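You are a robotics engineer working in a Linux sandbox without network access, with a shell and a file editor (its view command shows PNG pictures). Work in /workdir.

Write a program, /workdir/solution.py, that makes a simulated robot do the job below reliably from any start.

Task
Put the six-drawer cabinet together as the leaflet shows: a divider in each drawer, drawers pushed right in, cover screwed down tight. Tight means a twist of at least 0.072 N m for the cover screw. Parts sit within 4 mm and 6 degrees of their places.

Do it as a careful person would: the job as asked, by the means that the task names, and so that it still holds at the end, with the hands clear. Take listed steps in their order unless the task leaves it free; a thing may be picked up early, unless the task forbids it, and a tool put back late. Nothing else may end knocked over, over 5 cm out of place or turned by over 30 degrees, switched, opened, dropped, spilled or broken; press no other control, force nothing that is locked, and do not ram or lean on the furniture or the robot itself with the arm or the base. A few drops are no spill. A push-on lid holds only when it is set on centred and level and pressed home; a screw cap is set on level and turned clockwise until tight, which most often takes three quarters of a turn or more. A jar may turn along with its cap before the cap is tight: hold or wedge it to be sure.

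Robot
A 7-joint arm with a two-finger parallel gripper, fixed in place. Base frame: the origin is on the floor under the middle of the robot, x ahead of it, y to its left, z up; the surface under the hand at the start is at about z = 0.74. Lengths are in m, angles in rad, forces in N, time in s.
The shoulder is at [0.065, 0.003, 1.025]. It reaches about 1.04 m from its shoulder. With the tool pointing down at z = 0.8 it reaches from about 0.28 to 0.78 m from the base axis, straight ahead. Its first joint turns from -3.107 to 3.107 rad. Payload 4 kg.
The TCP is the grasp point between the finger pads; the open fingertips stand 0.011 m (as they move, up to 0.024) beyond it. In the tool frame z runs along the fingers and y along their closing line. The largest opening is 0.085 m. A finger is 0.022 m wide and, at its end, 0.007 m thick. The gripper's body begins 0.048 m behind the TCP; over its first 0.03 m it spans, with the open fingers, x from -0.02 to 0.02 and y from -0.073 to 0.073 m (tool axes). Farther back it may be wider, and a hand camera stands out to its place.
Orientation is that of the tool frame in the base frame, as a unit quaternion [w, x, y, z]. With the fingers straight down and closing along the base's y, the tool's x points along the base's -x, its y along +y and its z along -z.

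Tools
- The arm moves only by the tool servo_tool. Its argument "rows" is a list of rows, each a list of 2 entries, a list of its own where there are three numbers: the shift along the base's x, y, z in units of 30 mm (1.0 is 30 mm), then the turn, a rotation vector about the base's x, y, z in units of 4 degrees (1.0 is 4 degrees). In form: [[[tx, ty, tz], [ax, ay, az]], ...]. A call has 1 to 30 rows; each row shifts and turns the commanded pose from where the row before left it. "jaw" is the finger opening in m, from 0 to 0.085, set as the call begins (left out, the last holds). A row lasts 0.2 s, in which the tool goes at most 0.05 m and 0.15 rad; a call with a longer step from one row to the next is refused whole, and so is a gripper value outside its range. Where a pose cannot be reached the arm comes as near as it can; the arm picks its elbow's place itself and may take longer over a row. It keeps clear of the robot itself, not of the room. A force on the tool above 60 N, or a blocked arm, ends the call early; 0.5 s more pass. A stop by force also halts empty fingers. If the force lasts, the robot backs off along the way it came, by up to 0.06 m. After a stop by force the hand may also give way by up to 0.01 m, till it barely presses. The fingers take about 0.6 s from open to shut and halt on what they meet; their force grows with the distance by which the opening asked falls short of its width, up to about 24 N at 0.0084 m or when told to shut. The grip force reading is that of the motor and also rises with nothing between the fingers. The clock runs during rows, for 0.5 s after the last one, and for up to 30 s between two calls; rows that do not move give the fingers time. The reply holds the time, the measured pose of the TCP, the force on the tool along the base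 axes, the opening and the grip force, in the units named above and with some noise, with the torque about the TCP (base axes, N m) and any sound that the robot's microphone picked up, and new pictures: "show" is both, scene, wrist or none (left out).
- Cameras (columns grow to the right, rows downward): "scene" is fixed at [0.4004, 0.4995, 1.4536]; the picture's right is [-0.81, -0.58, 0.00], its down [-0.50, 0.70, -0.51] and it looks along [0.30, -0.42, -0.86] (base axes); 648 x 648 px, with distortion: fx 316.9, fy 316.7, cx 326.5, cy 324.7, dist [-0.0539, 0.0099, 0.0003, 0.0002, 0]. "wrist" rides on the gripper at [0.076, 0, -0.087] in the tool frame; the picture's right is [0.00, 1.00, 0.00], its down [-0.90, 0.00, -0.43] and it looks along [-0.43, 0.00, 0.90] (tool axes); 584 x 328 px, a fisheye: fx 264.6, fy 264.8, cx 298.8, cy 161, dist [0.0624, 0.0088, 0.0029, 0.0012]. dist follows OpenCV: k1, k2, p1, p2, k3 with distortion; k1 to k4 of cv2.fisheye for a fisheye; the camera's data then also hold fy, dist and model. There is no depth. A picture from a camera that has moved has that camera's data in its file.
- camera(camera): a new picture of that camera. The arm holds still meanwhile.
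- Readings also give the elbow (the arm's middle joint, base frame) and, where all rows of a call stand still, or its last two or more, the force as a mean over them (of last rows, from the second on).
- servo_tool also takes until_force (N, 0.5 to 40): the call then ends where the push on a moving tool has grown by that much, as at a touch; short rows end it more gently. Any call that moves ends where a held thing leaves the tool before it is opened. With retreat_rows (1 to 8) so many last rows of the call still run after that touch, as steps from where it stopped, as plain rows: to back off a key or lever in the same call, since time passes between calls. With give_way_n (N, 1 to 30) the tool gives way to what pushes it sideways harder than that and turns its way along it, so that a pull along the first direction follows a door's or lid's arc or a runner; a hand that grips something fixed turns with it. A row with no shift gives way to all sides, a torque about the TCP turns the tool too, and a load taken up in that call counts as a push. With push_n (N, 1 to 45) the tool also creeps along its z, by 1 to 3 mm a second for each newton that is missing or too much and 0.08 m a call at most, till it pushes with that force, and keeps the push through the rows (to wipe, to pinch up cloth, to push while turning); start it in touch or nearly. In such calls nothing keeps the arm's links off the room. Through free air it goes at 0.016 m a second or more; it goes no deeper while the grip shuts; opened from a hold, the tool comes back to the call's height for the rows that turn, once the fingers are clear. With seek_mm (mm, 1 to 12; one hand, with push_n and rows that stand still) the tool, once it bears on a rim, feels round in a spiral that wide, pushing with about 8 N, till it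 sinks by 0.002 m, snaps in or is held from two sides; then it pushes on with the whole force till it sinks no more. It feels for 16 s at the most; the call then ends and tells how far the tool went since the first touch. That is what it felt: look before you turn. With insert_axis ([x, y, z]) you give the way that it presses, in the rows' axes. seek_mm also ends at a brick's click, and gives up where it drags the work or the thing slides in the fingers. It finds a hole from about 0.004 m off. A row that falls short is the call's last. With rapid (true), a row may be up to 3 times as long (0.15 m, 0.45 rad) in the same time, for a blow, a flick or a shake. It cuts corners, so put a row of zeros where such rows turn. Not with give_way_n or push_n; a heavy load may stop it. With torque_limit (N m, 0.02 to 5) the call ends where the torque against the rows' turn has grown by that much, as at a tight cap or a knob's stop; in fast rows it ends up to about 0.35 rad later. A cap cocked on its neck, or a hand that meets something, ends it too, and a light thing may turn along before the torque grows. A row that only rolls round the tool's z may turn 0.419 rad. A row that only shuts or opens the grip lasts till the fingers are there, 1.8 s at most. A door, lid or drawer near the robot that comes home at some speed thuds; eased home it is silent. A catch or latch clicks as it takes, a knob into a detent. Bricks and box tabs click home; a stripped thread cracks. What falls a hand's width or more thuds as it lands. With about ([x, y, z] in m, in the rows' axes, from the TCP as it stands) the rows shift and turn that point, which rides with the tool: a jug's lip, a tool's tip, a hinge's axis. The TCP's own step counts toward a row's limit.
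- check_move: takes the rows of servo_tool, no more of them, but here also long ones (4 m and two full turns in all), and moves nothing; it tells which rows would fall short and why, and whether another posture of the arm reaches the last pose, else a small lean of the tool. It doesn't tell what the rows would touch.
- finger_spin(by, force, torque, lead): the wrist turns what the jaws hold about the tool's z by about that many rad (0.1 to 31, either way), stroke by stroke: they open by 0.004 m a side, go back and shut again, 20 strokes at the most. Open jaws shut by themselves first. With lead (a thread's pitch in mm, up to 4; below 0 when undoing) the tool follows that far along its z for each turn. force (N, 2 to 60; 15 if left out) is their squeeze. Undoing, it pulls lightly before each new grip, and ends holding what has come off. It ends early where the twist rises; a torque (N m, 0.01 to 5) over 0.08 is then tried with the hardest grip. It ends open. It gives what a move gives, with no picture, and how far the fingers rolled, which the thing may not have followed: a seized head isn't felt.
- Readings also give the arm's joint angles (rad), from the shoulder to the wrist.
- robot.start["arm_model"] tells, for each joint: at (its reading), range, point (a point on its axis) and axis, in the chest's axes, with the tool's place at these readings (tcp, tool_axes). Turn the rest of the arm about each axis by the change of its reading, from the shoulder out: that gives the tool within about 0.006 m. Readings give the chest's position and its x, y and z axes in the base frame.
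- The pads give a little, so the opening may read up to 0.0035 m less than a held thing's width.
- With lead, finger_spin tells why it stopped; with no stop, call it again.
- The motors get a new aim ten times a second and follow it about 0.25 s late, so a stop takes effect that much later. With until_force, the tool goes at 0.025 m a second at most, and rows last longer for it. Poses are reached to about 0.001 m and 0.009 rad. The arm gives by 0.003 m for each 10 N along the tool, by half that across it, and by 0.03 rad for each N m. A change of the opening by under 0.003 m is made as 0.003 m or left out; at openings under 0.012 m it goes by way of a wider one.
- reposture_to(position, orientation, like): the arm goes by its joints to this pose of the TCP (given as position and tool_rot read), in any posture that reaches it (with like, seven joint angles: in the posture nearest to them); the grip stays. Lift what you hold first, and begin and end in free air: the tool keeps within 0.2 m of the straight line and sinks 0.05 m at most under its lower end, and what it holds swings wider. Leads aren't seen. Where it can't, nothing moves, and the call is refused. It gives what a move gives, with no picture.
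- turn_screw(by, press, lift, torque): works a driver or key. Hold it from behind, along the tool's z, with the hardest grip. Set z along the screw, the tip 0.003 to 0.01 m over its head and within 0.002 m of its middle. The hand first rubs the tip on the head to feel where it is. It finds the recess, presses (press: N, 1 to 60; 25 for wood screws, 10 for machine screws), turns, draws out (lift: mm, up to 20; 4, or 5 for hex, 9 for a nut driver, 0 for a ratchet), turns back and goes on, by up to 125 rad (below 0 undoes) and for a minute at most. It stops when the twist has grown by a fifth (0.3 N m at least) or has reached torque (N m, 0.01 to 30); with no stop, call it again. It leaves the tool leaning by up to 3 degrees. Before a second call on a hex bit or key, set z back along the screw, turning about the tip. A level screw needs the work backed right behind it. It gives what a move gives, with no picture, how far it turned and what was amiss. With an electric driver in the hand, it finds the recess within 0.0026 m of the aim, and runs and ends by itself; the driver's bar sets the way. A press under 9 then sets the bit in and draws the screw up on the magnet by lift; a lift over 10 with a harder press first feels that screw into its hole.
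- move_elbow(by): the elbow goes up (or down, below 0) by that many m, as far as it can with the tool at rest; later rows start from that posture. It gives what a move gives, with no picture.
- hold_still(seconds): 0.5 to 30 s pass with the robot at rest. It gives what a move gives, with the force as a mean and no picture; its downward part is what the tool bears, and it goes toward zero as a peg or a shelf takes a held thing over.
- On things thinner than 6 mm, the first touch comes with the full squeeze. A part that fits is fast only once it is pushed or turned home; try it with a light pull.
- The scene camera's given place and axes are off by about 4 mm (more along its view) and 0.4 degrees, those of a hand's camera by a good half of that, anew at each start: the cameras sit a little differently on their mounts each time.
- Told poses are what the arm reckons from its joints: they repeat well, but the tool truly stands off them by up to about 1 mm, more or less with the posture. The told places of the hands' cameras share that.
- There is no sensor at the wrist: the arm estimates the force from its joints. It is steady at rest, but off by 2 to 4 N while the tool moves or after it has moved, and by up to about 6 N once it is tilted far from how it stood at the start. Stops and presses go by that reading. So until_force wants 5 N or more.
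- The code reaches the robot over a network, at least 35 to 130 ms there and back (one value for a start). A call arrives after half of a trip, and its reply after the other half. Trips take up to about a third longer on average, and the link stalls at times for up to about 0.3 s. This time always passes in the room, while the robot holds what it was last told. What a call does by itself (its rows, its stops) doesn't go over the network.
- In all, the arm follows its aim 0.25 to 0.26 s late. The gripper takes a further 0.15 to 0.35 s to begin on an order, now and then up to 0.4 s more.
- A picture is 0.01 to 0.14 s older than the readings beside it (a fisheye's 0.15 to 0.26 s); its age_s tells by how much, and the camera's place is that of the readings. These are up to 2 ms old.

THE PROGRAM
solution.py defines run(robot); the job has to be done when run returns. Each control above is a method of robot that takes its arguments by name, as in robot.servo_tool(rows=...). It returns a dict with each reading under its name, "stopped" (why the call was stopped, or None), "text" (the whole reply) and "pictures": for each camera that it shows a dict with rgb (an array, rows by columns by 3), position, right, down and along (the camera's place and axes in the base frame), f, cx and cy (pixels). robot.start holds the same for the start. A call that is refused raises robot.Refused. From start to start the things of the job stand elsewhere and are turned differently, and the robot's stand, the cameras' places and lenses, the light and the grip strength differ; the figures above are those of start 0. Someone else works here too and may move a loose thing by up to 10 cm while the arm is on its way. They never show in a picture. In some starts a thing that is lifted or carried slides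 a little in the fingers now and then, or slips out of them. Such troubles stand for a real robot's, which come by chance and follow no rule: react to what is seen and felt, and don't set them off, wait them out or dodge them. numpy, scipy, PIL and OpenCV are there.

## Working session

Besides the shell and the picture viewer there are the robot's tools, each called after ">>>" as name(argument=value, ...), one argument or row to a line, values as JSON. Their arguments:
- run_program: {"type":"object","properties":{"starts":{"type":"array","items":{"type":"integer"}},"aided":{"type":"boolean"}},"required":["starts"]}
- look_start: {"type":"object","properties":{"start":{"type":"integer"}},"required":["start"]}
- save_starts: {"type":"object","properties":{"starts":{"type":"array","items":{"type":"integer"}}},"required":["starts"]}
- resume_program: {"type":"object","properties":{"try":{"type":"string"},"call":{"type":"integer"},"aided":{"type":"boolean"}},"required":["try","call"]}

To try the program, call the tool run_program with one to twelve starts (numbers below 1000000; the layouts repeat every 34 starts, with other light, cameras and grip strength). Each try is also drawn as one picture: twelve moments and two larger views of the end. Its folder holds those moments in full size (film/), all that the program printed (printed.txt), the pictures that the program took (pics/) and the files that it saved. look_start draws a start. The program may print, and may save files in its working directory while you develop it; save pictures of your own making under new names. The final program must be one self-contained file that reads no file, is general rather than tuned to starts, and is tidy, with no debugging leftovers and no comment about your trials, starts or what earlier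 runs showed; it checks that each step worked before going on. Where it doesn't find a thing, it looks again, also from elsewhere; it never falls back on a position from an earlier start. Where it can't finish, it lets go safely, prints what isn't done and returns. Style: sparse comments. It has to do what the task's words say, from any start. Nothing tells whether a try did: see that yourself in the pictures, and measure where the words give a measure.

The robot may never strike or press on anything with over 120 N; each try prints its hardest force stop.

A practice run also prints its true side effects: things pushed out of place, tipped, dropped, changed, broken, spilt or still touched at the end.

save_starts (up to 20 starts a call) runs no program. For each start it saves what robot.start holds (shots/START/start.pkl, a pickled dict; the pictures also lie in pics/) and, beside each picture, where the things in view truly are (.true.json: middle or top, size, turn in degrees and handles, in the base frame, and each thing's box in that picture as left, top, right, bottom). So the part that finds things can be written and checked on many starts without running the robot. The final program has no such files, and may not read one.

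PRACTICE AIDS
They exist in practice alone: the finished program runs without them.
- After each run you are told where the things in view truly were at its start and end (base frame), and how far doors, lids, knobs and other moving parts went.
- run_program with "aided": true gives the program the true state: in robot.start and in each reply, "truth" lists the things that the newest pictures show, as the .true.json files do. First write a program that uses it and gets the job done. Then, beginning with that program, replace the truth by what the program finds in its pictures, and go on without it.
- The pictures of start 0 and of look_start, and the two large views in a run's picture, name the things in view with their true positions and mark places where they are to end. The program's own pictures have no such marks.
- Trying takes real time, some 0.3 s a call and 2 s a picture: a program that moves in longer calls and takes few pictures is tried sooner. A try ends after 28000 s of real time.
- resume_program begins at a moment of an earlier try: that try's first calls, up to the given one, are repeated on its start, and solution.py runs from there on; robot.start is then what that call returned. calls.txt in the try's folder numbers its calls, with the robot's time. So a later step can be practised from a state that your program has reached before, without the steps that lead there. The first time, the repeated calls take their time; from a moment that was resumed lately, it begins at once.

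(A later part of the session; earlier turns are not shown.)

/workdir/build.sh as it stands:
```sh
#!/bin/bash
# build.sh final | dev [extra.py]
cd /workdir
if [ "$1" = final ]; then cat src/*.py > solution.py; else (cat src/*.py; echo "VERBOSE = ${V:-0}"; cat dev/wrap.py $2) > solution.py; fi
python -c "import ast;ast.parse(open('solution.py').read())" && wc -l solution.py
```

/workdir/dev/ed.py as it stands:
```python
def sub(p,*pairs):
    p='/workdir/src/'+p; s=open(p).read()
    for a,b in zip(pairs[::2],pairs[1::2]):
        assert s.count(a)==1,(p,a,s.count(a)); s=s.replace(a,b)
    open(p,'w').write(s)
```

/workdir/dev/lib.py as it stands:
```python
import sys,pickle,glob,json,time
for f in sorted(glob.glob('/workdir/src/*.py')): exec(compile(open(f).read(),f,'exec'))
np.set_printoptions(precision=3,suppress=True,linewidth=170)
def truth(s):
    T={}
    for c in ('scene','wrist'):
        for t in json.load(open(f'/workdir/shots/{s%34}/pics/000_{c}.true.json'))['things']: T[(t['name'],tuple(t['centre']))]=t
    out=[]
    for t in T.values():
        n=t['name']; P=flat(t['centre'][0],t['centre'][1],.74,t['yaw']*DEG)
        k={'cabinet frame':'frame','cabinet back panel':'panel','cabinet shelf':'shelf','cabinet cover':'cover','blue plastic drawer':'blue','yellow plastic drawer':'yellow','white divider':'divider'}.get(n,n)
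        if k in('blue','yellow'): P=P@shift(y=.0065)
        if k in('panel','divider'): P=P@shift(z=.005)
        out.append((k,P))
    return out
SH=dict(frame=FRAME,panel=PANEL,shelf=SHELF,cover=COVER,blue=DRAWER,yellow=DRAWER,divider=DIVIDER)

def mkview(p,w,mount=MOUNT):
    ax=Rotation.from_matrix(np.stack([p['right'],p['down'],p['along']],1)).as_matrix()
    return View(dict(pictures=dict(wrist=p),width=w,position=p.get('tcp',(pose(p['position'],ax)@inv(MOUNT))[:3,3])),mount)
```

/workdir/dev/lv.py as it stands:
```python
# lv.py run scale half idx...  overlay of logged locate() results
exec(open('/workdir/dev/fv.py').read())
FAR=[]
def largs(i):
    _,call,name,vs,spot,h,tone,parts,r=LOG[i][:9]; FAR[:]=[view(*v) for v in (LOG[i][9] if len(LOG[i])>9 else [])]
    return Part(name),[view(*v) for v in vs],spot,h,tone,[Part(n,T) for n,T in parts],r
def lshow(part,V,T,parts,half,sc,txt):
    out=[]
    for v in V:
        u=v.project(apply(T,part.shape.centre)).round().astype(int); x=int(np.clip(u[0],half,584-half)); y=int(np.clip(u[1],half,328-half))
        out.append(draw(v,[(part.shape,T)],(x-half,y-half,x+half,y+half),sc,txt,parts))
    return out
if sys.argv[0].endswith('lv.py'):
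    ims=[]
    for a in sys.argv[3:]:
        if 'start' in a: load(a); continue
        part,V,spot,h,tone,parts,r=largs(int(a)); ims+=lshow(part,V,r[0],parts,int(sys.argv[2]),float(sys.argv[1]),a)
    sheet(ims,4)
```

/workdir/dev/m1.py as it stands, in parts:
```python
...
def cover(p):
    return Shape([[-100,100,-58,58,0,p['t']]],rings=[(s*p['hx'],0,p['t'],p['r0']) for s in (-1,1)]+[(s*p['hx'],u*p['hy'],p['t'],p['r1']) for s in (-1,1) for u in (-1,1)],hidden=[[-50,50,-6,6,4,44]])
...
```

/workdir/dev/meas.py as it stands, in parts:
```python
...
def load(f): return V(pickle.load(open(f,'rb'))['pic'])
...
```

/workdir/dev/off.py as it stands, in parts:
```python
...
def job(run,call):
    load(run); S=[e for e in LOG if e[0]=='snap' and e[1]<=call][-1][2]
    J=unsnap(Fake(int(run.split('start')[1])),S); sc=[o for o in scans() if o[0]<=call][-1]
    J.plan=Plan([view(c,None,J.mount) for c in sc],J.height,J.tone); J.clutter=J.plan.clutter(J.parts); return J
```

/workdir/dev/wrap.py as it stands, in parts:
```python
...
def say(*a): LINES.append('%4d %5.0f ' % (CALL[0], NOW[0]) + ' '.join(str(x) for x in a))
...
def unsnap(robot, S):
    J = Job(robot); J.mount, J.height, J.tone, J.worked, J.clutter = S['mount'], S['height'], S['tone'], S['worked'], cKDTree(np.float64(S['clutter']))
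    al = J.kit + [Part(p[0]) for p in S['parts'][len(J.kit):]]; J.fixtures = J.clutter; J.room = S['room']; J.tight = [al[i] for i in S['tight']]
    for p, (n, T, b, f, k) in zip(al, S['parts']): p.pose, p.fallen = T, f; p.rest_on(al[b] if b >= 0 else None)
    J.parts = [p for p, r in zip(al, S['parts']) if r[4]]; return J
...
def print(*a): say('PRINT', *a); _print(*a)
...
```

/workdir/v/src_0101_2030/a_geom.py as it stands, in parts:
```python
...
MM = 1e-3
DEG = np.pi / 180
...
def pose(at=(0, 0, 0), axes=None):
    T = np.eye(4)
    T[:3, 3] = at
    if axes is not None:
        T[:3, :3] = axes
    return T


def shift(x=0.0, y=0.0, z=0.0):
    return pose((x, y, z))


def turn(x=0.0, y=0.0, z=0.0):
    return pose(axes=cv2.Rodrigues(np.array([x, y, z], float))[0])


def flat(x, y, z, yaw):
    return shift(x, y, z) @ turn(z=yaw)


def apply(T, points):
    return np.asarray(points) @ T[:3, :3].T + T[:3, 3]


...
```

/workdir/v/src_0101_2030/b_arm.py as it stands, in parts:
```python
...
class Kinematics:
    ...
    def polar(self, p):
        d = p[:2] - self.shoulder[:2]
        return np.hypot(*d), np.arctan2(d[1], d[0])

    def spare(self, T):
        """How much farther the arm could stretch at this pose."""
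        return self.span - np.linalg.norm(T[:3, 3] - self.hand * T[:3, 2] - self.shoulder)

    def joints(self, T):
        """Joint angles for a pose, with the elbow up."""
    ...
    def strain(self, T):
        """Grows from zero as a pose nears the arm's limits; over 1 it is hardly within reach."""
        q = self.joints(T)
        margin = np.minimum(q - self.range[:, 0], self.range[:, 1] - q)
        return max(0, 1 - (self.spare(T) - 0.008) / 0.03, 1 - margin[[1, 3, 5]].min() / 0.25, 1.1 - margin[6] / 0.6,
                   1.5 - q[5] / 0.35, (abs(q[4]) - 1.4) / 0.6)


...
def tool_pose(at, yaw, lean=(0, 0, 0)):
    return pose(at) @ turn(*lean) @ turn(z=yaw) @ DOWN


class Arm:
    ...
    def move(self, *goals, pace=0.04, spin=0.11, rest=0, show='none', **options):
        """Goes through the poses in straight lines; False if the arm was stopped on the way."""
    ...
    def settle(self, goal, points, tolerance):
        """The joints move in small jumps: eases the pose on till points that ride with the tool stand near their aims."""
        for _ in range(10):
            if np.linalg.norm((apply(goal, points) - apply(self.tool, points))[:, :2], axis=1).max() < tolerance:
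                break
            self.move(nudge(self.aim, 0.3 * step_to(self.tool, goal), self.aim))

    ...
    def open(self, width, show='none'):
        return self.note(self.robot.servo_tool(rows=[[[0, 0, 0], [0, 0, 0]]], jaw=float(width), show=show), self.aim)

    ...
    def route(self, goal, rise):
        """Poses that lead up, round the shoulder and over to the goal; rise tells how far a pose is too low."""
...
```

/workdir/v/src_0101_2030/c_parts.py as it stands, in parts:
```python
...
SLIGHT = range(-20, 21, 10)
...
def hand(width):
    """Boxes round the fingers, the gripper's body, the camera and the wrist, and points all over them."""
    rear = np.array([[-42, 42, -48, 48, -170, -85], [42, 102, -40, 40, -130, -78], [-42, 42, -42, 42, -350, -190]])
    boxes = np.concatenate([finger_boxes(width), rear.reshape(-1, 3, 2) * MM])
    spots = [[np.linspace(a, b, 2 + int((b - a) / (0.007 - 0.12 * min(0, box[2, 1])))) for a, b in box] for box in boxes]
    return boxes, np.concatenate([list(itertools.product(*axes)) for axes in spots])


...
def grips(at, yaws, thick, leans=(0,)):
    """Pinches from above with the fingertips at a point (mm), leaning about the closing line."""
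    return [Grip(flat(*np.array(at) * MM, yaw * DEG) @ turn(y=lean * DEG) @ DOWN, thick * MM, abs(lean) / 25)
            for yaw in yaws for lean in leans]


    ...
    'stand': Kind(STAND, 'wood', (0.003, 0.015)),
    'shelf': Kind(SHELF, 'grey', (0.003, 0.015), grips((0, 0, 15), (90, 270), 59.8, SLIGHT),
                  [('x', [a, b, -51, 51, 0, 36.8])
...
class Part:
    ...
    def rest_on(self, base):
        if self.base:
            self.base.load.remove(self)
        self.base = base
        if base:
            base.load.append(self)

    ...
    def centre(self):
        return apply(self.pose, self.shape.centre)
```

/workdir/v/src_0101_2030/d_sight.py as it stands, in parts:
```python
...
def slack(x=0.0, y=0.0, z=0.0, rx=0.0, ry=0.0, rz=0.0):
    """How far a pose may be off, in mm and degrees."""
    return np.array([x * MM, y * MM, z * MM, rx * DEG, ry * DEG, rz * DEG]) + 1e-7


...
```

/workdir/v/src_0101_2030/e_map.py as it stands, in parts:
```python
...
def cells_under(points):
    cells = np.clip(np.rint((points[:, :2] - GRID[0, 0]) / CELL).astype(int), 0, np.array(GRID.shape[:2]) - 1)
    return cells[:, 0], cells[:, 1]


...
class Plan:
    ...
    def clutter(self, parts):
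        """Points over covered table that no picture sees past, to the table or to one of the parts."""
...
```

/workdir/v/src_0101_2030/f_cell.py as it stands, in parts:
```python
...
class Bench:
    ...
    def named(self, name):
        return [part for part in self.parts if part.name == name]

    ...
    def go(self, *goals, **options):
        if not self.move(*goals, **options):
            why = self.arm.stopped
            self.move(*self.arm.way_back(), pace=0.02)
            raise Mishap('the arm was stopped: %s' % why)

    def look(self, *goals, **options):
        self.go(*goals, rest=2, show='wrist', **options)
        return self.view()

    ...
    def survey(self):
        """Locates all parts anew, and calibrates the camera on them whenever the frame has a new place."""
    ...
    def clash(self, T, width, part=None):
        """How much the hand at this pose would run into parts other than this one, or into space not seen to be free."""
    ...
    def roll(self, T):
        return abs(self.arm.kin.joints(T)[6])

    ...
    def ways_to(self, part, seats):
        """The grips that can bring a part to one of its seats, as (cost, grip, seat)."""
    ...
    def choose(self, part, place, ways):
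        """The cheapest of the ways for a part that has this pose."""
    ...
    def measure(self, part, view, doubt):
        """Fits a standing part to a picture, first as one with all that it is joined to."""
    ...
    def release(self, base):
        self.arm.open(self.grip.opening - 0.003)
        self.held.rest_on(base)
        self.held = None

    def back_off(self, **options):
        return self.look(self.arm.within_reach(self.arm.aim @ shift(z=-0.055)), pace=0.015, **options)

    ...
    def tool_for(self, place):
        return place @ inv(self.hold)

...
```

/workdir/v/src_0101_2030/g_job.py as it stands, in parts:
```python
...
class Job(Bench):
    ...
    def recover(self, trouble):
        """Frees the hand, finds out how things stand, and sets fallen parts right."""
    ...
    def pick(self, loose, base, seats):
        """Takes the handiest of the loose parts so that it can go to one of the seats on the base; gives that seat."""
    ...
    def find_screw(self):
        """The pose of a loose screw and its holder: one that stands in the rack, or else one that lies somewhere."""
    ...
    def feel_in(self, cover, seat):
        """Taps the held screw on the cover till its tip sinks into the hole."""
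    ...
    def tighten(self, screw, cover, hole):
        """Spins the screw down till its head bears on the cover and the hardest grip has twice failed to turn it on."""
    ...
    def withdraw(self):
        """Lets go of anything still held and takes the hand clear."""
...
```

```bash
cd /workdir; awk '$1>=228 && $1<=240 || $1>=345 && $1<=400' runs/044_start31/log.txt | grep -v "facing\|settle\|   fit.*SCREW" | cut -c1-170 | head -50
```

```text
 233   584 found frame 0.67(689,26,-85) cover 0.86(494,-203,84) yello 0.63(769,530,-144) rack 0.77(612,191,-82) stand 0.78(600,-174,90)
 233   584 fetch yellow drawer 
 233   584 transfer yellow drawer 0 w3 c0.12 (5, 210, 0) 
 233   584 take yellow drawer w3 c0.12 (5, 210, 0)
 235   608    fit 756 DRAWER (-0.1 -0.4 -0.3 | 0.0 -0.0 -0.4) 0.78/310
 237   612   touch row 8: z43.7
 237   612   MISHAP in take the fingers meet something at the yellow drawer
 237   612 recover 
 345   876    HELD 1111 COVER (-0.3 0.2 0.1 | -0.5 0.1 -0.1) 0.97/156
 346   878 insert frame  
 347   883    HELD 1117 COVER (0.2 0.1 -0.7 | -0.1 -0.6 -0.1) 0.87/156
 347   883    fit 1118 whole87 (-0.2 0.6 0.1 | -0.0 -0.0 0.1) 0.77/526
 347   883    fit 1119 FRAME (0.1 0.0 -0.0 | -0.0 0.0 -0.1) 0.77/276
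 348   889    HELD 1123 COVER (-0.2 -0.1 0.9 | -0.1 0.6 0.0) 0.98/156
 355   896    HELD 1139 COVER (-0.0 -0.1 0.0 | 0.0 0.0 0.0) 0.95/156
 357   898    HELD 1145 COVER (0.0 0.0 0.0 | -0.0 -0.0 -0.0) 0.97/156
 357   898 release frame
 359   902    fit 1151 whole90 (0.8 -0.4 -0.8 | 0.0 0.0 -0.1) 0.90/222
 359   902    fit 1152 FRAME (-0.0 0.0 0.0 | 0.0 0.0 -0.0) 0.00/0
 359   902    fit 1153 COVER (0.0 0.0 -0.0 | -0.0 0.0 -0.0) 0.90/222
 359   902   =>  cover (0.0 0.0 86.0 | -0.0 0.0 -0.0)
 359   902 screw_in cover 
 359   902 find_screw
 362   916    fit 1163 RACK (0.1 -0.4 -0.3 | -0.0 0.0 0.1) 0.88/308
 362   916 fetch screw 
 362   916   MISHAP in fetch the screw cannot be taken
 362   916 recover 
 375   950 found frame 0.66(689,26,-85) rack 0.86(611,191,-82) stand 0.79(600,-174,90)
 375   950 screw_in cover 
 375   950 find_screw
 378   968    fit 1228 RACK (0.9 -1.0 -0.1 | -0.0 0.0 0.1) 0.88/316
 378   968 take screw w8 c0.00 None
 379   976    fit 1250 RACK (-1.0 0.7 0.1 | 0.0 -0.0 -0.3) 0.81/205
 379   976    fit 1251 RACK (-0.0 -0.0 0.0 | 0.0 0.0 -0.0) 0.81/205
 381   980    fit 1258 RACK (0.1 -0.8 0.1 | 0.0 -0.0 0.1) 0.74/132
 381   980    fit 1259 RACK (0.1 0.0 0.0 | 0.0 0.0 0.0) 0.73/132
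 385   985 feel_in cover 
 386   989    fit 1276 whole90 (-0.4 -0.4 -0.4 | -0.0 0.0 0.0) 0.70/687
 386   989    fit 1277 COVER (-0.1 0.2 0.0 | -0.0 0.0 -0.1) 0.82/347
 388   993   touch row 8: z129.6
 389   994    fit 1285 whole90 (-0.0 -0.5 0.2 | 0.0 0.0 0.0) 0.69/634
 389   994    fit 1286 COVER (-0.0 0.1 0.0 | -0.0 0.0 -0.0) 0.69/300
 392   999 release cover
 394  1002 tighten screw cover 
 395  1005    fit 1301 whole90 (0.0 0.2 0.2 | -0.0 0.0 -0.1) 0.89/152
 395  1005    fit 1302 COVER (-0.0 0.0 0.0 | -0.0 -0.0 0.2) 0.91/144
 396  1012    fit 1306 whole90 (0.2 -0.2 -0.1 | 0.0 -0.0 -0.1) 0.55/301
 396  1012    fit 1307 COVER (0.0 -0.1 -0.0 | 0.0 0.0 0.1) 0.62/150
 396  1012    fit 1308 HEAD (-0.0 -0.2 1.0 | -0.0 0.0 -0.0) 0.76/48
 396  1012 head 8.0
```

```bash
cd /workdir; awk '$1>=267 && $1<=300' runs/044_start22/log.txt | grep -v "facing\|settle\|DIVIDER\|DRAWER" | cut -c1-130 | head -40; python dev/fv.py 044_start22 1.2 2 full 608+609 614+615 634+635 779+780
```

```text
 267   745 LOCATE 837 shelf spot [728.0, -286.0, 771.0] at [739.4, -289.5, 757.7] up [0.0, 0.0, 1.0] merit 0.66 8s
 267   745    fit 838 SHELF (0.1 -0.0 0.0 | 0.0 -0.0 -0.0) 0.63/2830
 267   745 found frame 0.58(690,-39,98) cover 0.82(518,-143,89) yello 0.66(565,301,-90) yello 0.66(725,218,-90) yello 0.67(693,451
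 267   745 inspect 
 271   774    fit 850 whole49 (-2.2 -1.1 -0.1 | 0.0 -0.0 -0.1) 0.64/593
 271   774    fit 851 FRAME (0.3 -0.8 0.0 | 0.0 -0.0 0.1) 0.68/540
 271   774 take shelf w60 c0.40 None
 272   780    fit 862 SHELF (0.5 0.0 0.3 | -0.0 -0.0 0.0) 0.70/592
 275   785    HELD 870 SHELF (-0.0 -0.1 -0.1 | -0.0 0.2 -0.1) 0.76/536
 276   787 insert frame  
 277   791    HELD 876 SHELF (0.1 -0.0 0.0 | -0.1 0.1 -0.0) 0.76/536
 277   791    fit 877 whole49 (1.2 0.3 -0.1 | -0.0 0.0 0.3) 0.67/423
 277   791    fit 878 FRAME (0.5 -0.2 -0.0 | 0.0 0.0 0.0) 0.63/188
 278   794    HELD 882 SHELF (0.3 -0.0 -0.1 | -0.0 -0.2 0.1) 0.77/535
 278   794    fit 883 whole49 (-0.6 -0.3 0.0 | -0.0 0.0 -0.1) 0.67/347
 278   794    fit 884 FRAME (0.2 -0.1 -0.0 | 0.0 0.0 -0.0) 0.76/240
 284   801    HELD 898 SHELF (0.1 0.0 -0.1 | 0.0 -0.2 0.1) 0.73/534
 286   804    HELD 904 SHELF (-0.2 0.0 0.1 | 0.1 0.1 -0.1) 0.75/535
 286   804 release frame
 288   808    fit 910 whole54 (0.3 0.3 0.7 | 0.0 -0.0 0.1) 0.77/573
 288   808    fit 911 FRAME (0.2 -0.1 0.0 | -0.0 -0.0 -0.0) 0.89/388
 288   808    fit 912 SHELF (-0.3 0.1 0.0 | 0.0 0.0 0.1) 0.77/669
 288   808   =>  shelf (-0.3 -2.4 49.8 | 0.0 0.0 0.1)
 288   808 take yellow drawer w3 c0.00 None
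 293   821 insert shelf  
 295   830    fit 934 whole54 (-0.3 -0.1 0.5 | -0.0 -0.0 -0.1) 0.70/516
 295   830    fit 935 SHELF (0.1 -0.0 0.0 | -0.0 0.0 0.0) 0.75/379
 296   832    fit 940 whole54 (-0.0 0.1 0.1 | -0.0 -0.0 0.1) 0.75/435
 296   832    fit 941 SHELF (0.0 -0.1 -0.0 | -0.0 0.0 -0.1) 0.80/323
```

View /workdir/v/a.png

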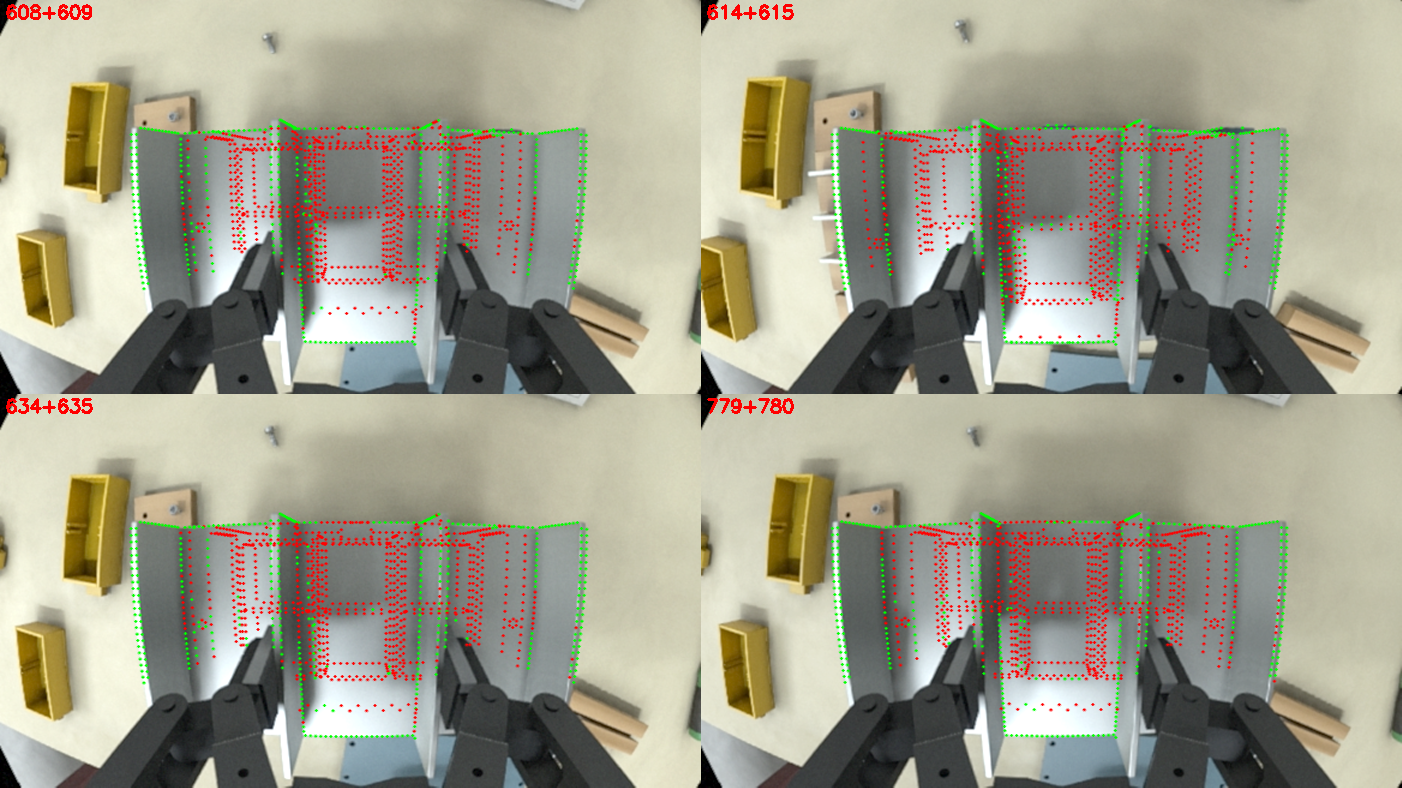

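```bash
cd /workdir; cat > dev/q40.py <<'P'
import pickle,glob,numpy as np,re
from numpy.linalg import inv
res={}
for d in sorted(glob.glob('/workdir/runs/0[34]*/log.txt')):
    L=open(d).read().split('\n'); LOG=None
    for i,l in enumerate(L):
        if 'insert frame' in l and i>1 and any('SHELF' in x and 'HELD' in x for x in L[i+1:i+2]):
            if LOG is None:
                try: LOG=pickle.load(open(d[:-3]+'pkl','rb'))
                except Exception: break
            k=int(L[i+1].split()[3]); e=LOG[k]
            cam=(inv(e[-1][0])@e[4][0][1])[:3,3]
            fits=[x.split()[-1] for x in L[i+1:i+9] if 'whole' in x][:2]
            steps=[x for x in L[i+1:i+40]]; n=0
            for x in steps:
                if 'release' in x or 'MISHAP' in x: break
                n+='touch' in x
            res.setdefault(int(round(abs(cam[1])*1e3/5)*5),[]).append('%s:%s t%d'%(d[14:-8].replace('_start','s'),','.join(fits),n))
for k in sorted(res): print(k,len(res[k]),res[k][:9])
P
python dev/q40.py
```

```text
35 4 ['038s22:0.89/12,0.70/49 t1', '044s17:0.85/73,0.67/101 t0', '044s22:0.71/23,0.87/40 t1', '044s22:0.00/0 t0']
55 10 ['036s16:0.70/416,0.74/294 t0', '036s17:0.77/379,0.77/340 t0', '037s21:0.73/366,0.75/385 t0', '037s24:0.80/422,0.86/341 t0', '039s31:0.77/378,0.80/323 t0', '041s21:0.72/370,0.79/362 t0', '041s55:0.70/385,0.75/420 t0', '044s22:0.67/423,0.67/347 t0', '044s31:0.81/380,0.76/458 t0']
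60 1 ['036s18:0.73/423,0.75/343 t0']
70 1 ['039s30:0.73/608,0.67/567 t0']
75 13 ['036s15:0.64/607,0.62/571 t0', '037s19:0.69/624,0.64/564 t0', '037s20:0.68/551,0.70/500 t0', '037s23:0.68/623,0.68/553 t0', '038s26:0.75/614,0.73/563 t0', '038s27:0.69/616,0.71/556 t1', '038s28:0.76/547,0.72/501 t0', '038s32:0.66/629,0.61/568 t0', '039s2:0.64/522,0.68/498 t0']
80 2 ['038s25:0.69/562,0.72/492 t0', '039s1:0.78/634,0.78/570 t0']
```

```bash
cd /workdir; cat dev/off.py | cut -c1-220; cat dev/ed.py; awk '$1>=560 && $1<=660' runs/044_start55/log.txt | grep -v "facing\|settle\|   fit\|specks" | cut -c1-130 | head -50
```

```text
# offline Job from a logged snapshot: J=job(run, call)
exec(open('/workdir/dev/lv.py').read())
_w=open('/workdir/dev/wrap.py').read(); exec(_w[_w.index('def unsnap'):_w.index('_sv2 =')])
class Fake:
    Refused=KeyError
    def __init__(s,n): s.start=pickle.load(open(f'/workdir/shots/{n%34}/start.pkl','rb'))
def scans():
    c=[k for k in sorted(PIC) if PIC[k][1]>0.08 and PIC[k][0]['position'][2]>1.1]; out=[]
    for k in c:
        if out and len(out[-1])<10 and k-out[-1][-1]<4: out[-1].append(k)
        else: out.append([k])
    return [o for o in out if len(o)==10]
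def job(run,call):
    load(run); S=[e for e in LOG if e[0]=='snap' and e[1]<=call][-1][2]
    J=unsnap(Fake(int(run.split('start')[1])),S); sc=[o for o in scans() if o[0]<=call][-1]
    J.plan=Plan([view(c,None,J.mount) for c in sc],J.height,J.tone); J.clutter=J.plan.clutter(J.parts); return J
def sub(p,*pairs):
    p='/workdir/src/'+p; s=open(p).read()
    for a,b in zip(pairs[::2],pairs[1::2]):
        assert s.count(a)==1,(p,a,s.count(a)); s=s.replace(a,b)
    open(p,'w').write(s)
 563  1578    lying [0.7333, -0.4212] 170 0.44 0.74
 565  1589    lying [0.6266, -0.1241] 100 0.33 0.69
 568  1601    lying [0.8201, 0.0971] 105 0.66 0.87
 568  1601 fetch screw 
 568  1601 slide 
 574  1623   MISHAP in fetch the screw cannot be taken
 574  1623 recover 
 586  1651 found frame 0.70(634,37,-115) rack 0.87(513,221,-92) stand 0.78(598,-184,87)
 586  1651 screw_in cover 
 586  1651 screw_in cover 
 586  1651 find_screw
 601  1696 found frame 0.72(634,38,-115) rack 0.84(513,221,-92) stand 0.75(598,-184,87)
 604  1721    lying [0.8209, 0.0968] 102 0.58 0.82
 604  1721 fetch screw 
 604  1721 transfer screw 0 w15 c0.97 (315, 1) 
 604  1721 take screw w15 c0.97 (315, 1)
 605  1744    lying [0.8203, 0.0974] 106 0.72 0.92
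 614  1756 set_down 
 617  1765 release 
 619  1768    lying [0.7594, 0.232] 89 0.79 0.87
 619  1768 fetch screw 
 619  1768 transfer screw 0 w17 c0.41 (285, 1) 
 619  1768 take screw w17 c0.41 (285, 1)
 620  1778    lying [0.7597, 0.2319] 91 0.63 0.87
 627  1788 set_down 
 628  1791   ! servo_tool z79 stopped in row 15: the held thing left the tool; the command heard: thud
 628  1791   MISHAP in set_down the screw has slipped out
 628  1791 recover 
 640  1819 found frame 0.71(634,38,-115) rack 0.83(513,221,-92) stand 0.82(598,-183,87)
 640  1819 screw_in cover 
 640  1819 screw_in cover 
 640  1819 find_screw
 654  1864 found frame 0.71(635,38,-115) rack 0.87(513,221,-92) stand 0.80(598,-183,87)
 657  1884    lying [0.6637, -0.0292] -116 0.41 0.62
```

```bash
cd /workdir; ./build.sh final >/dev/null; head -c 600 dev/lib.py; cat > dev/q41.py <<'P'
exec(open('/workdir/dev/off.py').read())
J=job('044_start31',361)
rack=J.named('rack')[0]; cover=J.named('cover')[0]
holes = [shift(x, 0, 0.007) for x in (-0.094, 0.094)]
hole=sorted(holes, key=lambda hole: -J.arm.kin.polar((cover.pose @ hole)[:3, 3])[0])[0]
for x in (-0.018,0.018):
    s=Part('screw',rack.pose@shift(x,0.127,0.0062),rack); J.parts.append(s)
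    ways=J.ways_to(s,[cover.pose@hole@turn(z=y*DEG) for y in range(0,360,20)])
    print(s.centre.round(3),[round(w[0],2) for w in ways]); 
    c,g,_=J.choose(s,s.pose,ways); print(c)
    for w in ways[:13:2]:
        T=s.pose@w[1].pose; pts=apply(T,hand(w[1].opening)[1])
        print('  ',round(J.strain(T),2),round(J.clash(T,w[1].opening,s),2),np.sum(J.clutter.query(pts,distance_upper_bound=0.012)[0]<1),np.sum(~J.room[cells_under(pts)]))
    J.parts.remove(s); s.rest_on(None)
P
python dev/q41.py
```

```text
import sys,pickle,glob,json,time
for f in sorted(glob.glob('/workdir/src/*.py')): exec(compile(open(f).read(),f,'exec'))
np.set_printoptions(precision=3,suppress=True,linewidth=170)
def truth(s):
    T={}
    for c in ('scene','wrist'):
        for t in json.load(open(f'/workdir/shots/{s%34}/pics/000_{c}.true.json'))['things']: T[(t['name'],tuple(t['centre']))]=t
    out=[]
    for t in T.values():
        n=t['name']; P=flat(t['centre'][0],t['centre'][1],.74,t['yaw']*DEG)
        k={'cabinet frame':'frame','cabinet back panel':'panel','cabinet shelf':'shelf','cabinet cover':'cover','blue plas[0.734 0.226 0.755] [np.float64(0.0), np.float64(0.01), np.float64(0.0), np.float64(0.01), np.float64(0.0), np.float64(0.01), np.float64(0.0), np.float64(0.01), np.float64(0.0), np.float64(0.01), np.float64(0.0), np.float64(0.01), np.float64(0.78)]
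0.8644072147230761
   0.85 0.0 0 0
   0.85 0.0 0 0
   0.85 0.0 0 0
   0.85 0.0 0 0
   0.85 0.0 0 0
   0.85 0.0 0 0
   1.66 0.8 0 0
[0.74  0.191 0.755] [np.float64(0.0), np.float64(0.01), np.float64(0.0), np.float64(0.01), np.float64(0.0), np.float64(0.01), np.float64(0.0), np.float64(0.01), np.float64(0.0), np.float64(0.01), np.float64(0.0), np.float64(0.01), np.float64(0.78)]
0.6860531137022986
   0.67 0.0 0 0
   0.67 1.0 0 0
   0.67 0.0 0 0
   0.67 0.0 0 0
   0.67 1.0 0 0
   0.67 0.0 0 0
   1.3 0.82 0 0
```

```bash
cd /workdir; awk '$1==362 || $1==378' runs/044_start31/log.txt | grep "SCREW" | cut -c1-100; ls -la dev | awk '{print $5,$9}' | grep -v " q[0-9]" | tr '\n' ';'; grep -l unsnap dev/*.py
```

```text
 362   916    fit 1164 SCREW (-0.4 -1.0 -0.0 | 0.0 -0.0 -0.0) 0.32/83
 362   916    fit 1165 SCREW (-0.2 0.1 0.1 | 0.1 0.5 0.0) 0.37/85
 362   916    fit 1166 SCREW (-0.2 0.0 0.1 | 0.9 -0.6 -0.0) 0.32/79
 362   916    fit 1167 SCREW (-0.1 0.2 0.1 | -0.9 0.4 0.0) 0.24/79
 362   916    fit 1168 SCREW (0.1 0.2 0.1 | -1.4 1.2 0.0) 0.32/81
 362   916    fit 1169 SCREW (0.2 0.0 0.1 | -1.3 0.7 -0.0) 0.29/85
 362   916    fit 1170 SCREW (0.2 -0.1 0.2 | -1.2 -0.3 -0.0) 0.27/86
 362   916    fit 1171 SCREW (0.3 -0.1 0.1 | 0.7 1.0 0.0) 0.31/86
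 362   916    fit 1172 SCREW (0.1 0.0 0.1 | 0.4 0.7 0.0) 0.33/88
 362   916    fit 1173 SCREW (-1.2 -0.8 -0.0 | 0.0 -0.0 0.0) 0.45/77
 362   916    fit 1174 SCREW (-0.4 0.3 -0.1 | -1.8 -2.4 -0.0) 0.45/79
 362   916    fit 1175 SCREW (0.2 -0.4 -0.1 | 1.5 0.5 -0.0) 0.43/83
 362   916    fit 1176 SCREW (-0.3 0.4 0.0 | -3.4 -1.0 0.0) 0.45/78
 362   916    fit 1177 SCREW (-0.1 0.1 0.1 | -0.2 0.1 0.0) 0.48/78
 362   916    fit 1178 SCREW (-0.1 -0.1 0.1 | 1.6 -1.6 0.0) 0.52/79
 362   916    fit 1179 SCREW (0.2 0.1 0.1 | 0.4 2.9 -0.0) 0.55/79
 362   916    fit 1180 SCREW (0.2 0.3 0.3 | -3.2 3.2 -0.0) 0.55/77
 362   916    fit 1181 SCREW (-0.2 -0.0 -0.1 | 0.3 -1.4 -0.0) 0.46/82
 378   968    fit 1229 SCREW (-0.5 -0.9 0.0 | 0.0 -0.0 -0.0) 0.31/84
 378   968    fit 1230 SCREW (-0.1 -0.1 0.0 | 1.0 0.1 0.0) 0.33/83
 378   968    fit 1231 SCREW (-0.2 0.0 0.0 | 0.3 0.0 -0.0) 0.27/79
 378   968    fit 1232 SCREW (-0.1 0.0 -0.0 | 0.4 0.8 -0.0) 0.19/80
 378   968    fit 1233 SCREW (0.1 0.0 0.0 | -1.7 1.1 0.0) 0.26/82
 378   968    fit 1234 SCREW (0.0 -0.0 0.0 | -1.2 0.2 -0.0) 0.27/85
 378   968    fit 1235 SCREW (0.2 -0.1 0.1 | -0.4 0.3 -0.0) 0.26/83
 378   968    fit 1236 SCREW (0.3 -0.3 0.1 | 0.1 -0.0 0.0) 0.31/91
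 378   968    fit 1237 SCREW (0.1 -0.1 0.1 | -0.1 -0.1 -0.0) 0.32/91
 378   968    fit 1238 SCREW (1.1 -0.7 -0.0 | -0.0 -0.0 0.0) 0.53/79
 378   968    fit 1239 SCREW (0.4 -0.4 -0.1 | 1.5 1.7 0.0) 0.41/84
 378   968    fit 1240 SCREW (0.3 -0.4 -0.1 | 1.9 0.1 -0.0) 0.40/83
 378   968    fit 1241 SCREW (-0.2 0.4 0.1 | -2.6 -1.6 0.0) 0.46/77
 378   968    fit 1242 SCREW (-0.0 0.2 0.1 | -0.6 0.2 0.0) 0.44/77
 378   968    fit 1243 SCREW (0.0 0.1 -0.0 | -0.4 -0.1 0.0) 0.41/80
 378   968    fit 1244 SCREW (0.1 0.1 0.1 | -2.8 -1.3 -0.0) 0.40/83
 378   968    fit 1245 SCREW (-0.0 -0.0 0.1 | 1.0 1.3 0.0) 0.40/82
 378   968    fit 1246 SCREW (-0.1 0.2 -0.1 | -1.9 -0.3 -0.0) 0.43/82
 ;4096 .;4096 ..;2018 base.py;1198 base2.py;1643 c1.py;1105 c2.py;1068 c3.py;1843 c4.py;1567 c5.py;1648 c6.py;373 calls.py;1387 cam.py;462 e1.py;1538 e2.py;1264 e3.py;194 ed.py;851 ends.py;686 endv.py;24035 feat.pkl;278 fix0.pkl;278 fix1.pkl;278 fix2.pkl;2427 fv.py;708 grid.py;1493 kin.py;1176 lib.py;889 lv.py;1449 ly.py;1964 m1.py;1497 m10.py;1044 m11.py;794 m12.py;475 m13.py;2458 m14.py;1712 m15.py;1350 m2.py;3774 m3.py;2120 m4.py;1814 m5.py;521 m6.py;613 m7.py;349 m8.py;1243 m9.py;5199 meas.py;840 mont.py;871 off.py;1414 r.sh;268 s.sh;521 sc.py;229242253 screws.pkl;6620 st13.py;1082 tab.py;1147 tab2.py;390 up.py;504 vw.py;9319 wrap.py;dev/off.py
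dev/wrap.py
```

```bash
cd /workdir; sed -n 141,170p dev/wrap.py | cut -c1-250; grep -l "st13\|STATE\|b64" dev/*.py dev/*.sh; cut -c1-100 dev/st13.py | head -5; cat dev/m13.py
```

```text
Bench.survey = _s2
_print = print
def print(*a): say('PRINT', *a); _print(*a)
_run = run
def run(robot):
    t = time.process_time()
    try: (MAIN if 'MAIN' in globals() else _run)(Spy(robot))
    except (Exception, KeyboardInterrupt): say('END', ' '.join(traceback.format_exc().split())[-500:]); _print(LINES[-1][-70:])
    import resource; say('cpu', round(time.process_time() - t), 'MB', resource.getrusage(resource.RUSAGE_SELF).ru_maxrss // 1024)
    open('log.txt', 'w').write('\n'.join(LINES) + '\n'); pickle.dump(LOG, open('log.pkl', 'wb'))
dev/st13.py
import base64
STATE=pickle.loads(base64.b64decode('gASV3BEAAAAAAAB9lCiMBW1vdW50lIwWbnVtcHkuX2NvcmUubXVsdGlhcnJheZS

def restored(robot):
    say('start keys',list(robot.start)[-8:])
def MAIN(robot):
    rng = np.random.default_rng(int(abs(robot.start['pictures']['wrist']['f'] * 1000)))
    seen = set()
    def plan(part):
        if part in seen or part.name == 'frame': return None
        seen.add(part)
        return int(rng.integers(0, 28)) if rng.random() < {'divider': .12, 'blue drawer': .12, 'yellow drawer': .12, 'screw': .45}.get(part.name, .25) else None
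    PLAN[0] = plan
    J = Job(robot)
    say('RESULT', J.work(), J.step); J.withdraw()
```

```bash
cd /workdir; cut -c1-200 dev/st13.py | tail -n +4; cat dev/m12.py | cut -c1-200
```

```text
def restored(robot):
    say('start keys',list(robot.start)[-8:])
    robot.start=dict(STATE['start'],**robot.start)
    J=Job(robot); J.mount,J.height,J.tone=STATE['mount'],STATE['height'],STATE['tone']; J.clutter=cKDTree(np.zeros((1,3)))
    P=dict(STATE['poses']); J.frame.pose=P['frame']; J.cover=J.kit[1]; J.cover.pose=P['cover']; J.cover.rest_on(J.frame); J.rack=J.kit[8]; J.rack.move_to(P['rack'])
    J.parts=[J.frame,J.cover,J.rack]; return J
def MAIN(robot):
    rng = np.random.default_rng(int(abs(robot.start['pictures']['wrist']['f'] * 1000)))
    seen = set()
    def plan(part):
        if part in seen or part.name == 'frame': return None
        seen.add(part)
        return int(rng.integers(0, 40)) if rng.random() < {'divider': .12, 'blue drawer': .1, 'yellow drawer': .1, 'screw': .3}.get(part.name, .6) else None
    PLAN[0] = plan
    J = Job(robot); tidy = J.tidy; dragged = []
    def t(part):
        if part.fallen and part.kind.holder and not dragged and part.pose[2, 3] < J.height + 0.01:
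            dragged.append(1); c = part.centre; J.drag(part); say('RESULT drag', c.round(3), part.centre.round(3)); J.lose(part, 'test')
        return tidy(part)
    J.tidy = t
    say('RESULT', J.work(), J.step); J.withdraw()
```

```bash
cd /workdir; cat > dev/mk.py <<'P'
# mk.py run call main.py -> dev/res.py : embeds the last snapshot before the call
import sys,pickle,base64,zlib,glob,numpy as np
run,call=sys.argv[1],int(sys.argv[2])
LOG=pickle.load(open(f'/workdir/runs/{run}/log.pkl','rb'))
S=[e for e in LOG if e[0]=='snap' and e[1]<=call][-1]; print('snap at',S[1]); S=S[2]
st=pickle.load(open('/workdir/shots/%d/start.pkl'%(int(run.split('start')[1])%34),'rb'))
S['start']={k:st[k] for k in ('arm_model','chest axes','chest position')}
open('/workdir/dev/res.py','w').write('import base64,zlib\nSTATE=pickle.loads(zlib.decompress(base64.b64decode(%r)))\n'%base64.b64encode(zlib.compress(pickle.dumps(S)))
 +"def restored(robot):\n    robot.start=dict(STATE['start'],**robot.start); return unsnap(robot,STATE)\n"+open(sys.argv[3]).read())
P
cat > dev/m16.py <<'P'
def MAIN(robot):
    J = restored(robot); J.survey(); cover = J.named('cover')[0]; screw = J.screw; allg = screw.kind.grips
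    for n in range(8):
        try:
            if screw in J.parts: J.parts.remove(screw)
            screw.rest_on(None); place, holder = J.find_screw(); screw.pose, screw.fallen = place, False; screw.rest_on(holder); J.parts.append(screw)
            if not holder: say('TRIAL not in rack'); break
            x = apply(inv(holder.pose), screw.centre)[0]
            screw.kind.grips = grips((0, 0, 12.5), range(0, 360, 30), 8.5, [18 if n % 4 < 3 else -18])
            hole = shift(0.094 * (-1) ** n, 0, 0.007); c = CALL[0]
            seat = J.pick([screw], cover, [hole @ turn(z=yaw * DEG) for yaw in range(0, 360, 20)]); say('TRIAL taken w', J.arm.width, 'q', J.arm.joints.round(2))
            J.feel_in(cover, seat); say('TRIAL in', n, round((screw.pose[2, 3] - (cover.pose @ hole)[2, 3]) * 1e3, 1), CALL[0] - c)
            if n == 7:
                J.release(cover); screw.pose = cover.pose @ hole @ shift(z=-0.009); J.go(shift(z=0.02) @ J.arm.aim, pace=0.008); J.tighten(screw, cover, hole); break
            J.go(shift(z=0.02) @ J.arm.aim, pace=0.003)
            dest = min((holder.pose @ flat(0.018 * np.sign(x), 0.127, 0.0062, a * DEG) for a in range(0, 360, 15)), key=lambda p: J.strain(J.tool_for(p)) + 0.1 * J.roll(J.tool_for(p)))
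            view = J.look(*J.route(J.tool_for(shift(z=0.03) @ dest))); before = holder.pose; J.measure(holder, view, slack(3, 3, .3, rz=1)); dest = holder.pose @ inv(before) @ dest
            J.go(J.tool_for(shift(z=0.009) @ dest), pace=0.005); J.arm.settle(J.tool_for(shift(z=0.009) @ dest), [J.hold[:3, 3]], 0.3 * MM)
            J.move(shift(z=-0.009) @ J.arm.aim, pace=0.001, until_force=5); J.release(None); J.back_off()
        except Mishap as e:
            say('TRIAL FAIL', e); J.recover(e)
    J.withdraw()
P
python - <<'P'
exec(open('/workdir/dev/ed.py').read())
sub('c_parts.py', "grips((0, 0, 15), (90, 270), 59.8, SLIGHT)", "grips((0, 0, 15), (90, 270), 59.8, SLIGHT[:-1])")
P
python dev/mk.py 044_start31 359 dev/m16.py; V=0 ./build.sh dev dev/res.py; sed -n 357,361p runs/044_start31/calls.txt | cut -c1-100
```

```text
snap at 359
2291 solution.py
357 898.4 s servo_tool
358 899.8 s servo_tool
359 901.6 s servo_tool
360 906.2 s servo_tool
361 912.9 s servo_tool
```

>>> resume_program(
  try="044_start31",
  call=359,
  aided=true,
)

```text
start 31: the program ran to its end; ended at 1343 s after 229 calls; force stops 0; side effects: none; picture: runs/045_start31/film.png
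truly, at the start (base frame, m): cabinet frame middle [0.722, 0.024, 0.786], turned -85.0 degrees; cabinet back panel middle [0.599, -0.175, 0.78], turned -90.0 degrees; cabinet shelf middle [0.715, -0.193, 0.758], turned -102.0 degrees; blue plastic drawer middle [0.497, 0.297, 0.756], turned -86.0 degrees; white divider middle [0.528, 0.178, 0.758], turned -82.0 degrees; blue plastic drawer middle [0.488, 0.52, 0.756], turned 11.0 degrees; white divider middle [0.562, 0.183, 0.758], turned -82.0 degrees; blue plastic drawer middle [0.744, 0.398, 0.756], turned -96.0 degrees; white divider middle [0.596, 0.187, 0.758], turned -82.0 degrees; yellow plastic drawer middle [0.53, 0.392, 0.756], turned -108.0 degrees; white divider middle [0.629, 0.192, 0.758], turned -82.0 degrees; yellow plastic drawer middle [0.637, 0.303, 0.756], turned -90.0 degrees; white divider middle [0.663, 0.197, 0.758], turned -82.0 degrees; yellow plastic drawer middle [0.766, 0.534, 0.756], turned -145.0 degrees; white divider middle [0.697, 0.202, 0.758], turned -82.0 degrees; cabinet cover middle [0.493, -0.204, 0.762], turned -96.0 degrees
truly, at the end (base frame, m): cabinet frame middle [0.689, 0.024, 0.786], turned -85.0 degrees; cabinet shelf middle [0.687, 0.024, 0.808], turned -85.0 degrees; blue plastic drawer middle [0.682, 0.023, 0.772], turned -85.0 degrees; blue plastic drawer middle [0.678, 0.08, 0.772], turned -85.0 degrees; blue plastic drawer middle [0.686, -0.033, 0.772], turned -85.0 degrees; yellow plastic drawer middle [0.682, 0.023, 0.81], turned -85.0 degrees; yellow plastic drawer middle [0.677, 0.08, 0.81], turned -85.0 degrees; yellow plastic drawer middle [0.687, -0.034, 0.81], turned -85.0 degrees; cabinet cover middle [0.689, 0.025, 0.848], turned -85.0 degrees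; cover screw middle [0.774, 0.271, 0.744], turned -46.0 degrees; cover screw middle [0.674, -0.184, 0.743], turned -127.0 degrees; slotted panel block middle [0.6, -0.175, 0.75], turned -90.0 degrees; slotted divider block middle [0.633, 0.193, 0.747], turned -82.0 degrees
```

```bash
cd /workdir; grep -v "facing\|   fit\|specks\|found " runs/045_start31/log.txt | cut -c1-130 | awk '{k=$3; if(k=="touch"){printf "T%s ",$NF} else if(k!="settle") print}' | head -70
```

```text
  11   926 find_screw
  14   944 take screw w8 c0.72 None
  15   951   MISHAP in take the screw is not in its holder
  15   951 TRIAL FAIL the screw is not in its holder
  15   951 recover 
  27   979 find_screw
  30   997 take screw w8 c0.72 None
  37  1013 TRIAL taken w 0.0088 q [ 0.05  1.05 -0.24  0.95 -0.08  0.99  1.07]
  37  1013 feel_in cover 
Tz128.6 Tz128.1 Tz127.8 Tz127.7 Tz127.7   74  1057 TRIAL in 1 -8.1 44
Tz49.2   78  1066 release 
  80  1069 find_screw
  83  1083 take screw w8 c0.72 None
  90  1098 TRIAL taken w 0.0088 q [ 0.07  1.05 -0.2   0.95 -0.12  0.99  1.09]
  90  1098 feel_in cover 
Tz124.6 Tz123.8 Tz123.7 Tz120.0 Tz119.9 Tz119.8 Tz120.1 Tz120.0 Tz119.8 Tz120.2 Tz120.0 Tz119.8 Tz119.9 Tz119.9 Tz119.9 Tz120.0 Tz120.1 Tz120.0 Tz119.9  190  1213   MISHAP in feel_in the screw does not go in
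 190  1213 TRIAL FAIL the screw does not go in
 190  1213 recover 
 190  1213 lay_down
Tz32.8  193  1223 release 
 206  1251 find_screw
 223  1315    lying [0.3838, -0.3833] 5 0.27 0.6
 227  1334    lying [0.774, 0.2722] 135 0.57 0.84
 227  1334 TRIAL not in rack
 229  1342 cpu 22 MB 249
```

```bash
cd /workdir; sed -n 8,20p dev/lib.py | cut -c1-260; cat > dev/q42.py <<'P'
exec(open('/workdir/dev/lib.py').read())
out=[]
for s in range(34):
    st=pickle.load(open(f'/workdir/shots/{s}/start.pkl','rb')); K=Kinematics(st); T={}
    for c in ('scene','wrist'):
        for t in json.load(open(f'/workdir/shots/{s}/pics/000_{c}.true.json'))['things']: T[(t['name'],tuple(t['centre']))]=t
    d=[t for t in T.values() if 'divider' in t['name'] and 'white' in t['name']]
    c=np.mean([t['centre'] for t in d],0); R=flat(c[0],c[1],.74,d[0]['yaw']*DEG)
    sp=[]
    for x in (-.018,.018):
        p=apply(R,(x,.127,.0062+.0125+0.024)); sp.append(K.spare(tool_pose(p,0)))
    out.append((round(min(sp)*1e3),round(max(sp)*1e3),s,len(d)))
print(sorted(out)[:12])
P
python dev/q42.py; for f in runs/0[34]*/log.txt; do grep -A4 "take screw w8 c0.00" $f | grep -m1 -A1 "fit.*RACK" >/dev/null && grep -A4 "take screw w8 c0.00" $f | grep -m1 "fit.*SCREW" | awk '{printf "%s ", $NF}'; done; echo; grep -A4 "take screw" runs/045_start31/log.txt | grep SCREW | cut -c1-90
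```

```text
    out=[]
    for t in T.values():
        n=t['name']; P=flat(t['centre'][0],t['centre'][1],.74,t['yaw']*DEG)
        k={'cabinet frame':'frame','cabinet back panel':'panel','cabinet shelf':'shelf','cabinet cover':'cover','blue plastic drawer':'blue','yellow plastic drawer':'yellow','white divider':'divider'}.get(n,n)
        if k in('blue','yellow'): P=P@shift(y=.0065)
        if k in('panel','divider'): P=P@shift(z=.005)
        out.append((k,P))
    return out
SH=dict(frame=FRAME,panel=PANEL,shelf=SHELF,cover=COVER,blue=DRAWER,yellow=DRAWER,divider=DIVIDER)

def mkview(p,w,mount=MOUNT):
    ax=Rotation.from_matrix(np.stack([p['right'],p['down'],p['along']],1)).as_matrix()
    return View(dict(pictures=dict(wrist=p),width=w,position=p.get('tcp',(pose(p['position'],ax)@inv(MOUNT))[:3,3])),mount)
[(20, 25, 31, 6), (32, 33, 22, 6), (48, 60, 9, 6), (49, 62, 8, 6), (49, 62, 16, 6), (52, 57, 3, 6), (73, 80, 33, 6), (77, 87, 17, 6), (81, 91, 6, 6), (88, 96, 0, 6), (88, 97, 14, 6), (91, 97, 15, 6)]
0.70/25 0.72/28 0.84/28 0.56/27 0.71/26 0.73/28 0.69/27 0.58/28 0.73/28 0.81/25 0.74/28 0.63/28 0.69/27 0.60/28 0.71/25 0.74/27 0.28/29 0.83/27 0.46/28 0.63/28 0.71/25 0.72/28 
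  15   951    fit 65 SCREW (-0.0 -0.3 -0.0 | 0.0 -0.0 -0.0) 0.30/24
  31  1004    fit 133 SCREW (-0.8 0.3 -0.0 | -0.0 -0.0 0.0) 0.62/24
  84  1090    fit 282 SCREW (0.4 0.2 0.0 | -0.0 0.0 -0.0) 0.47/24
```

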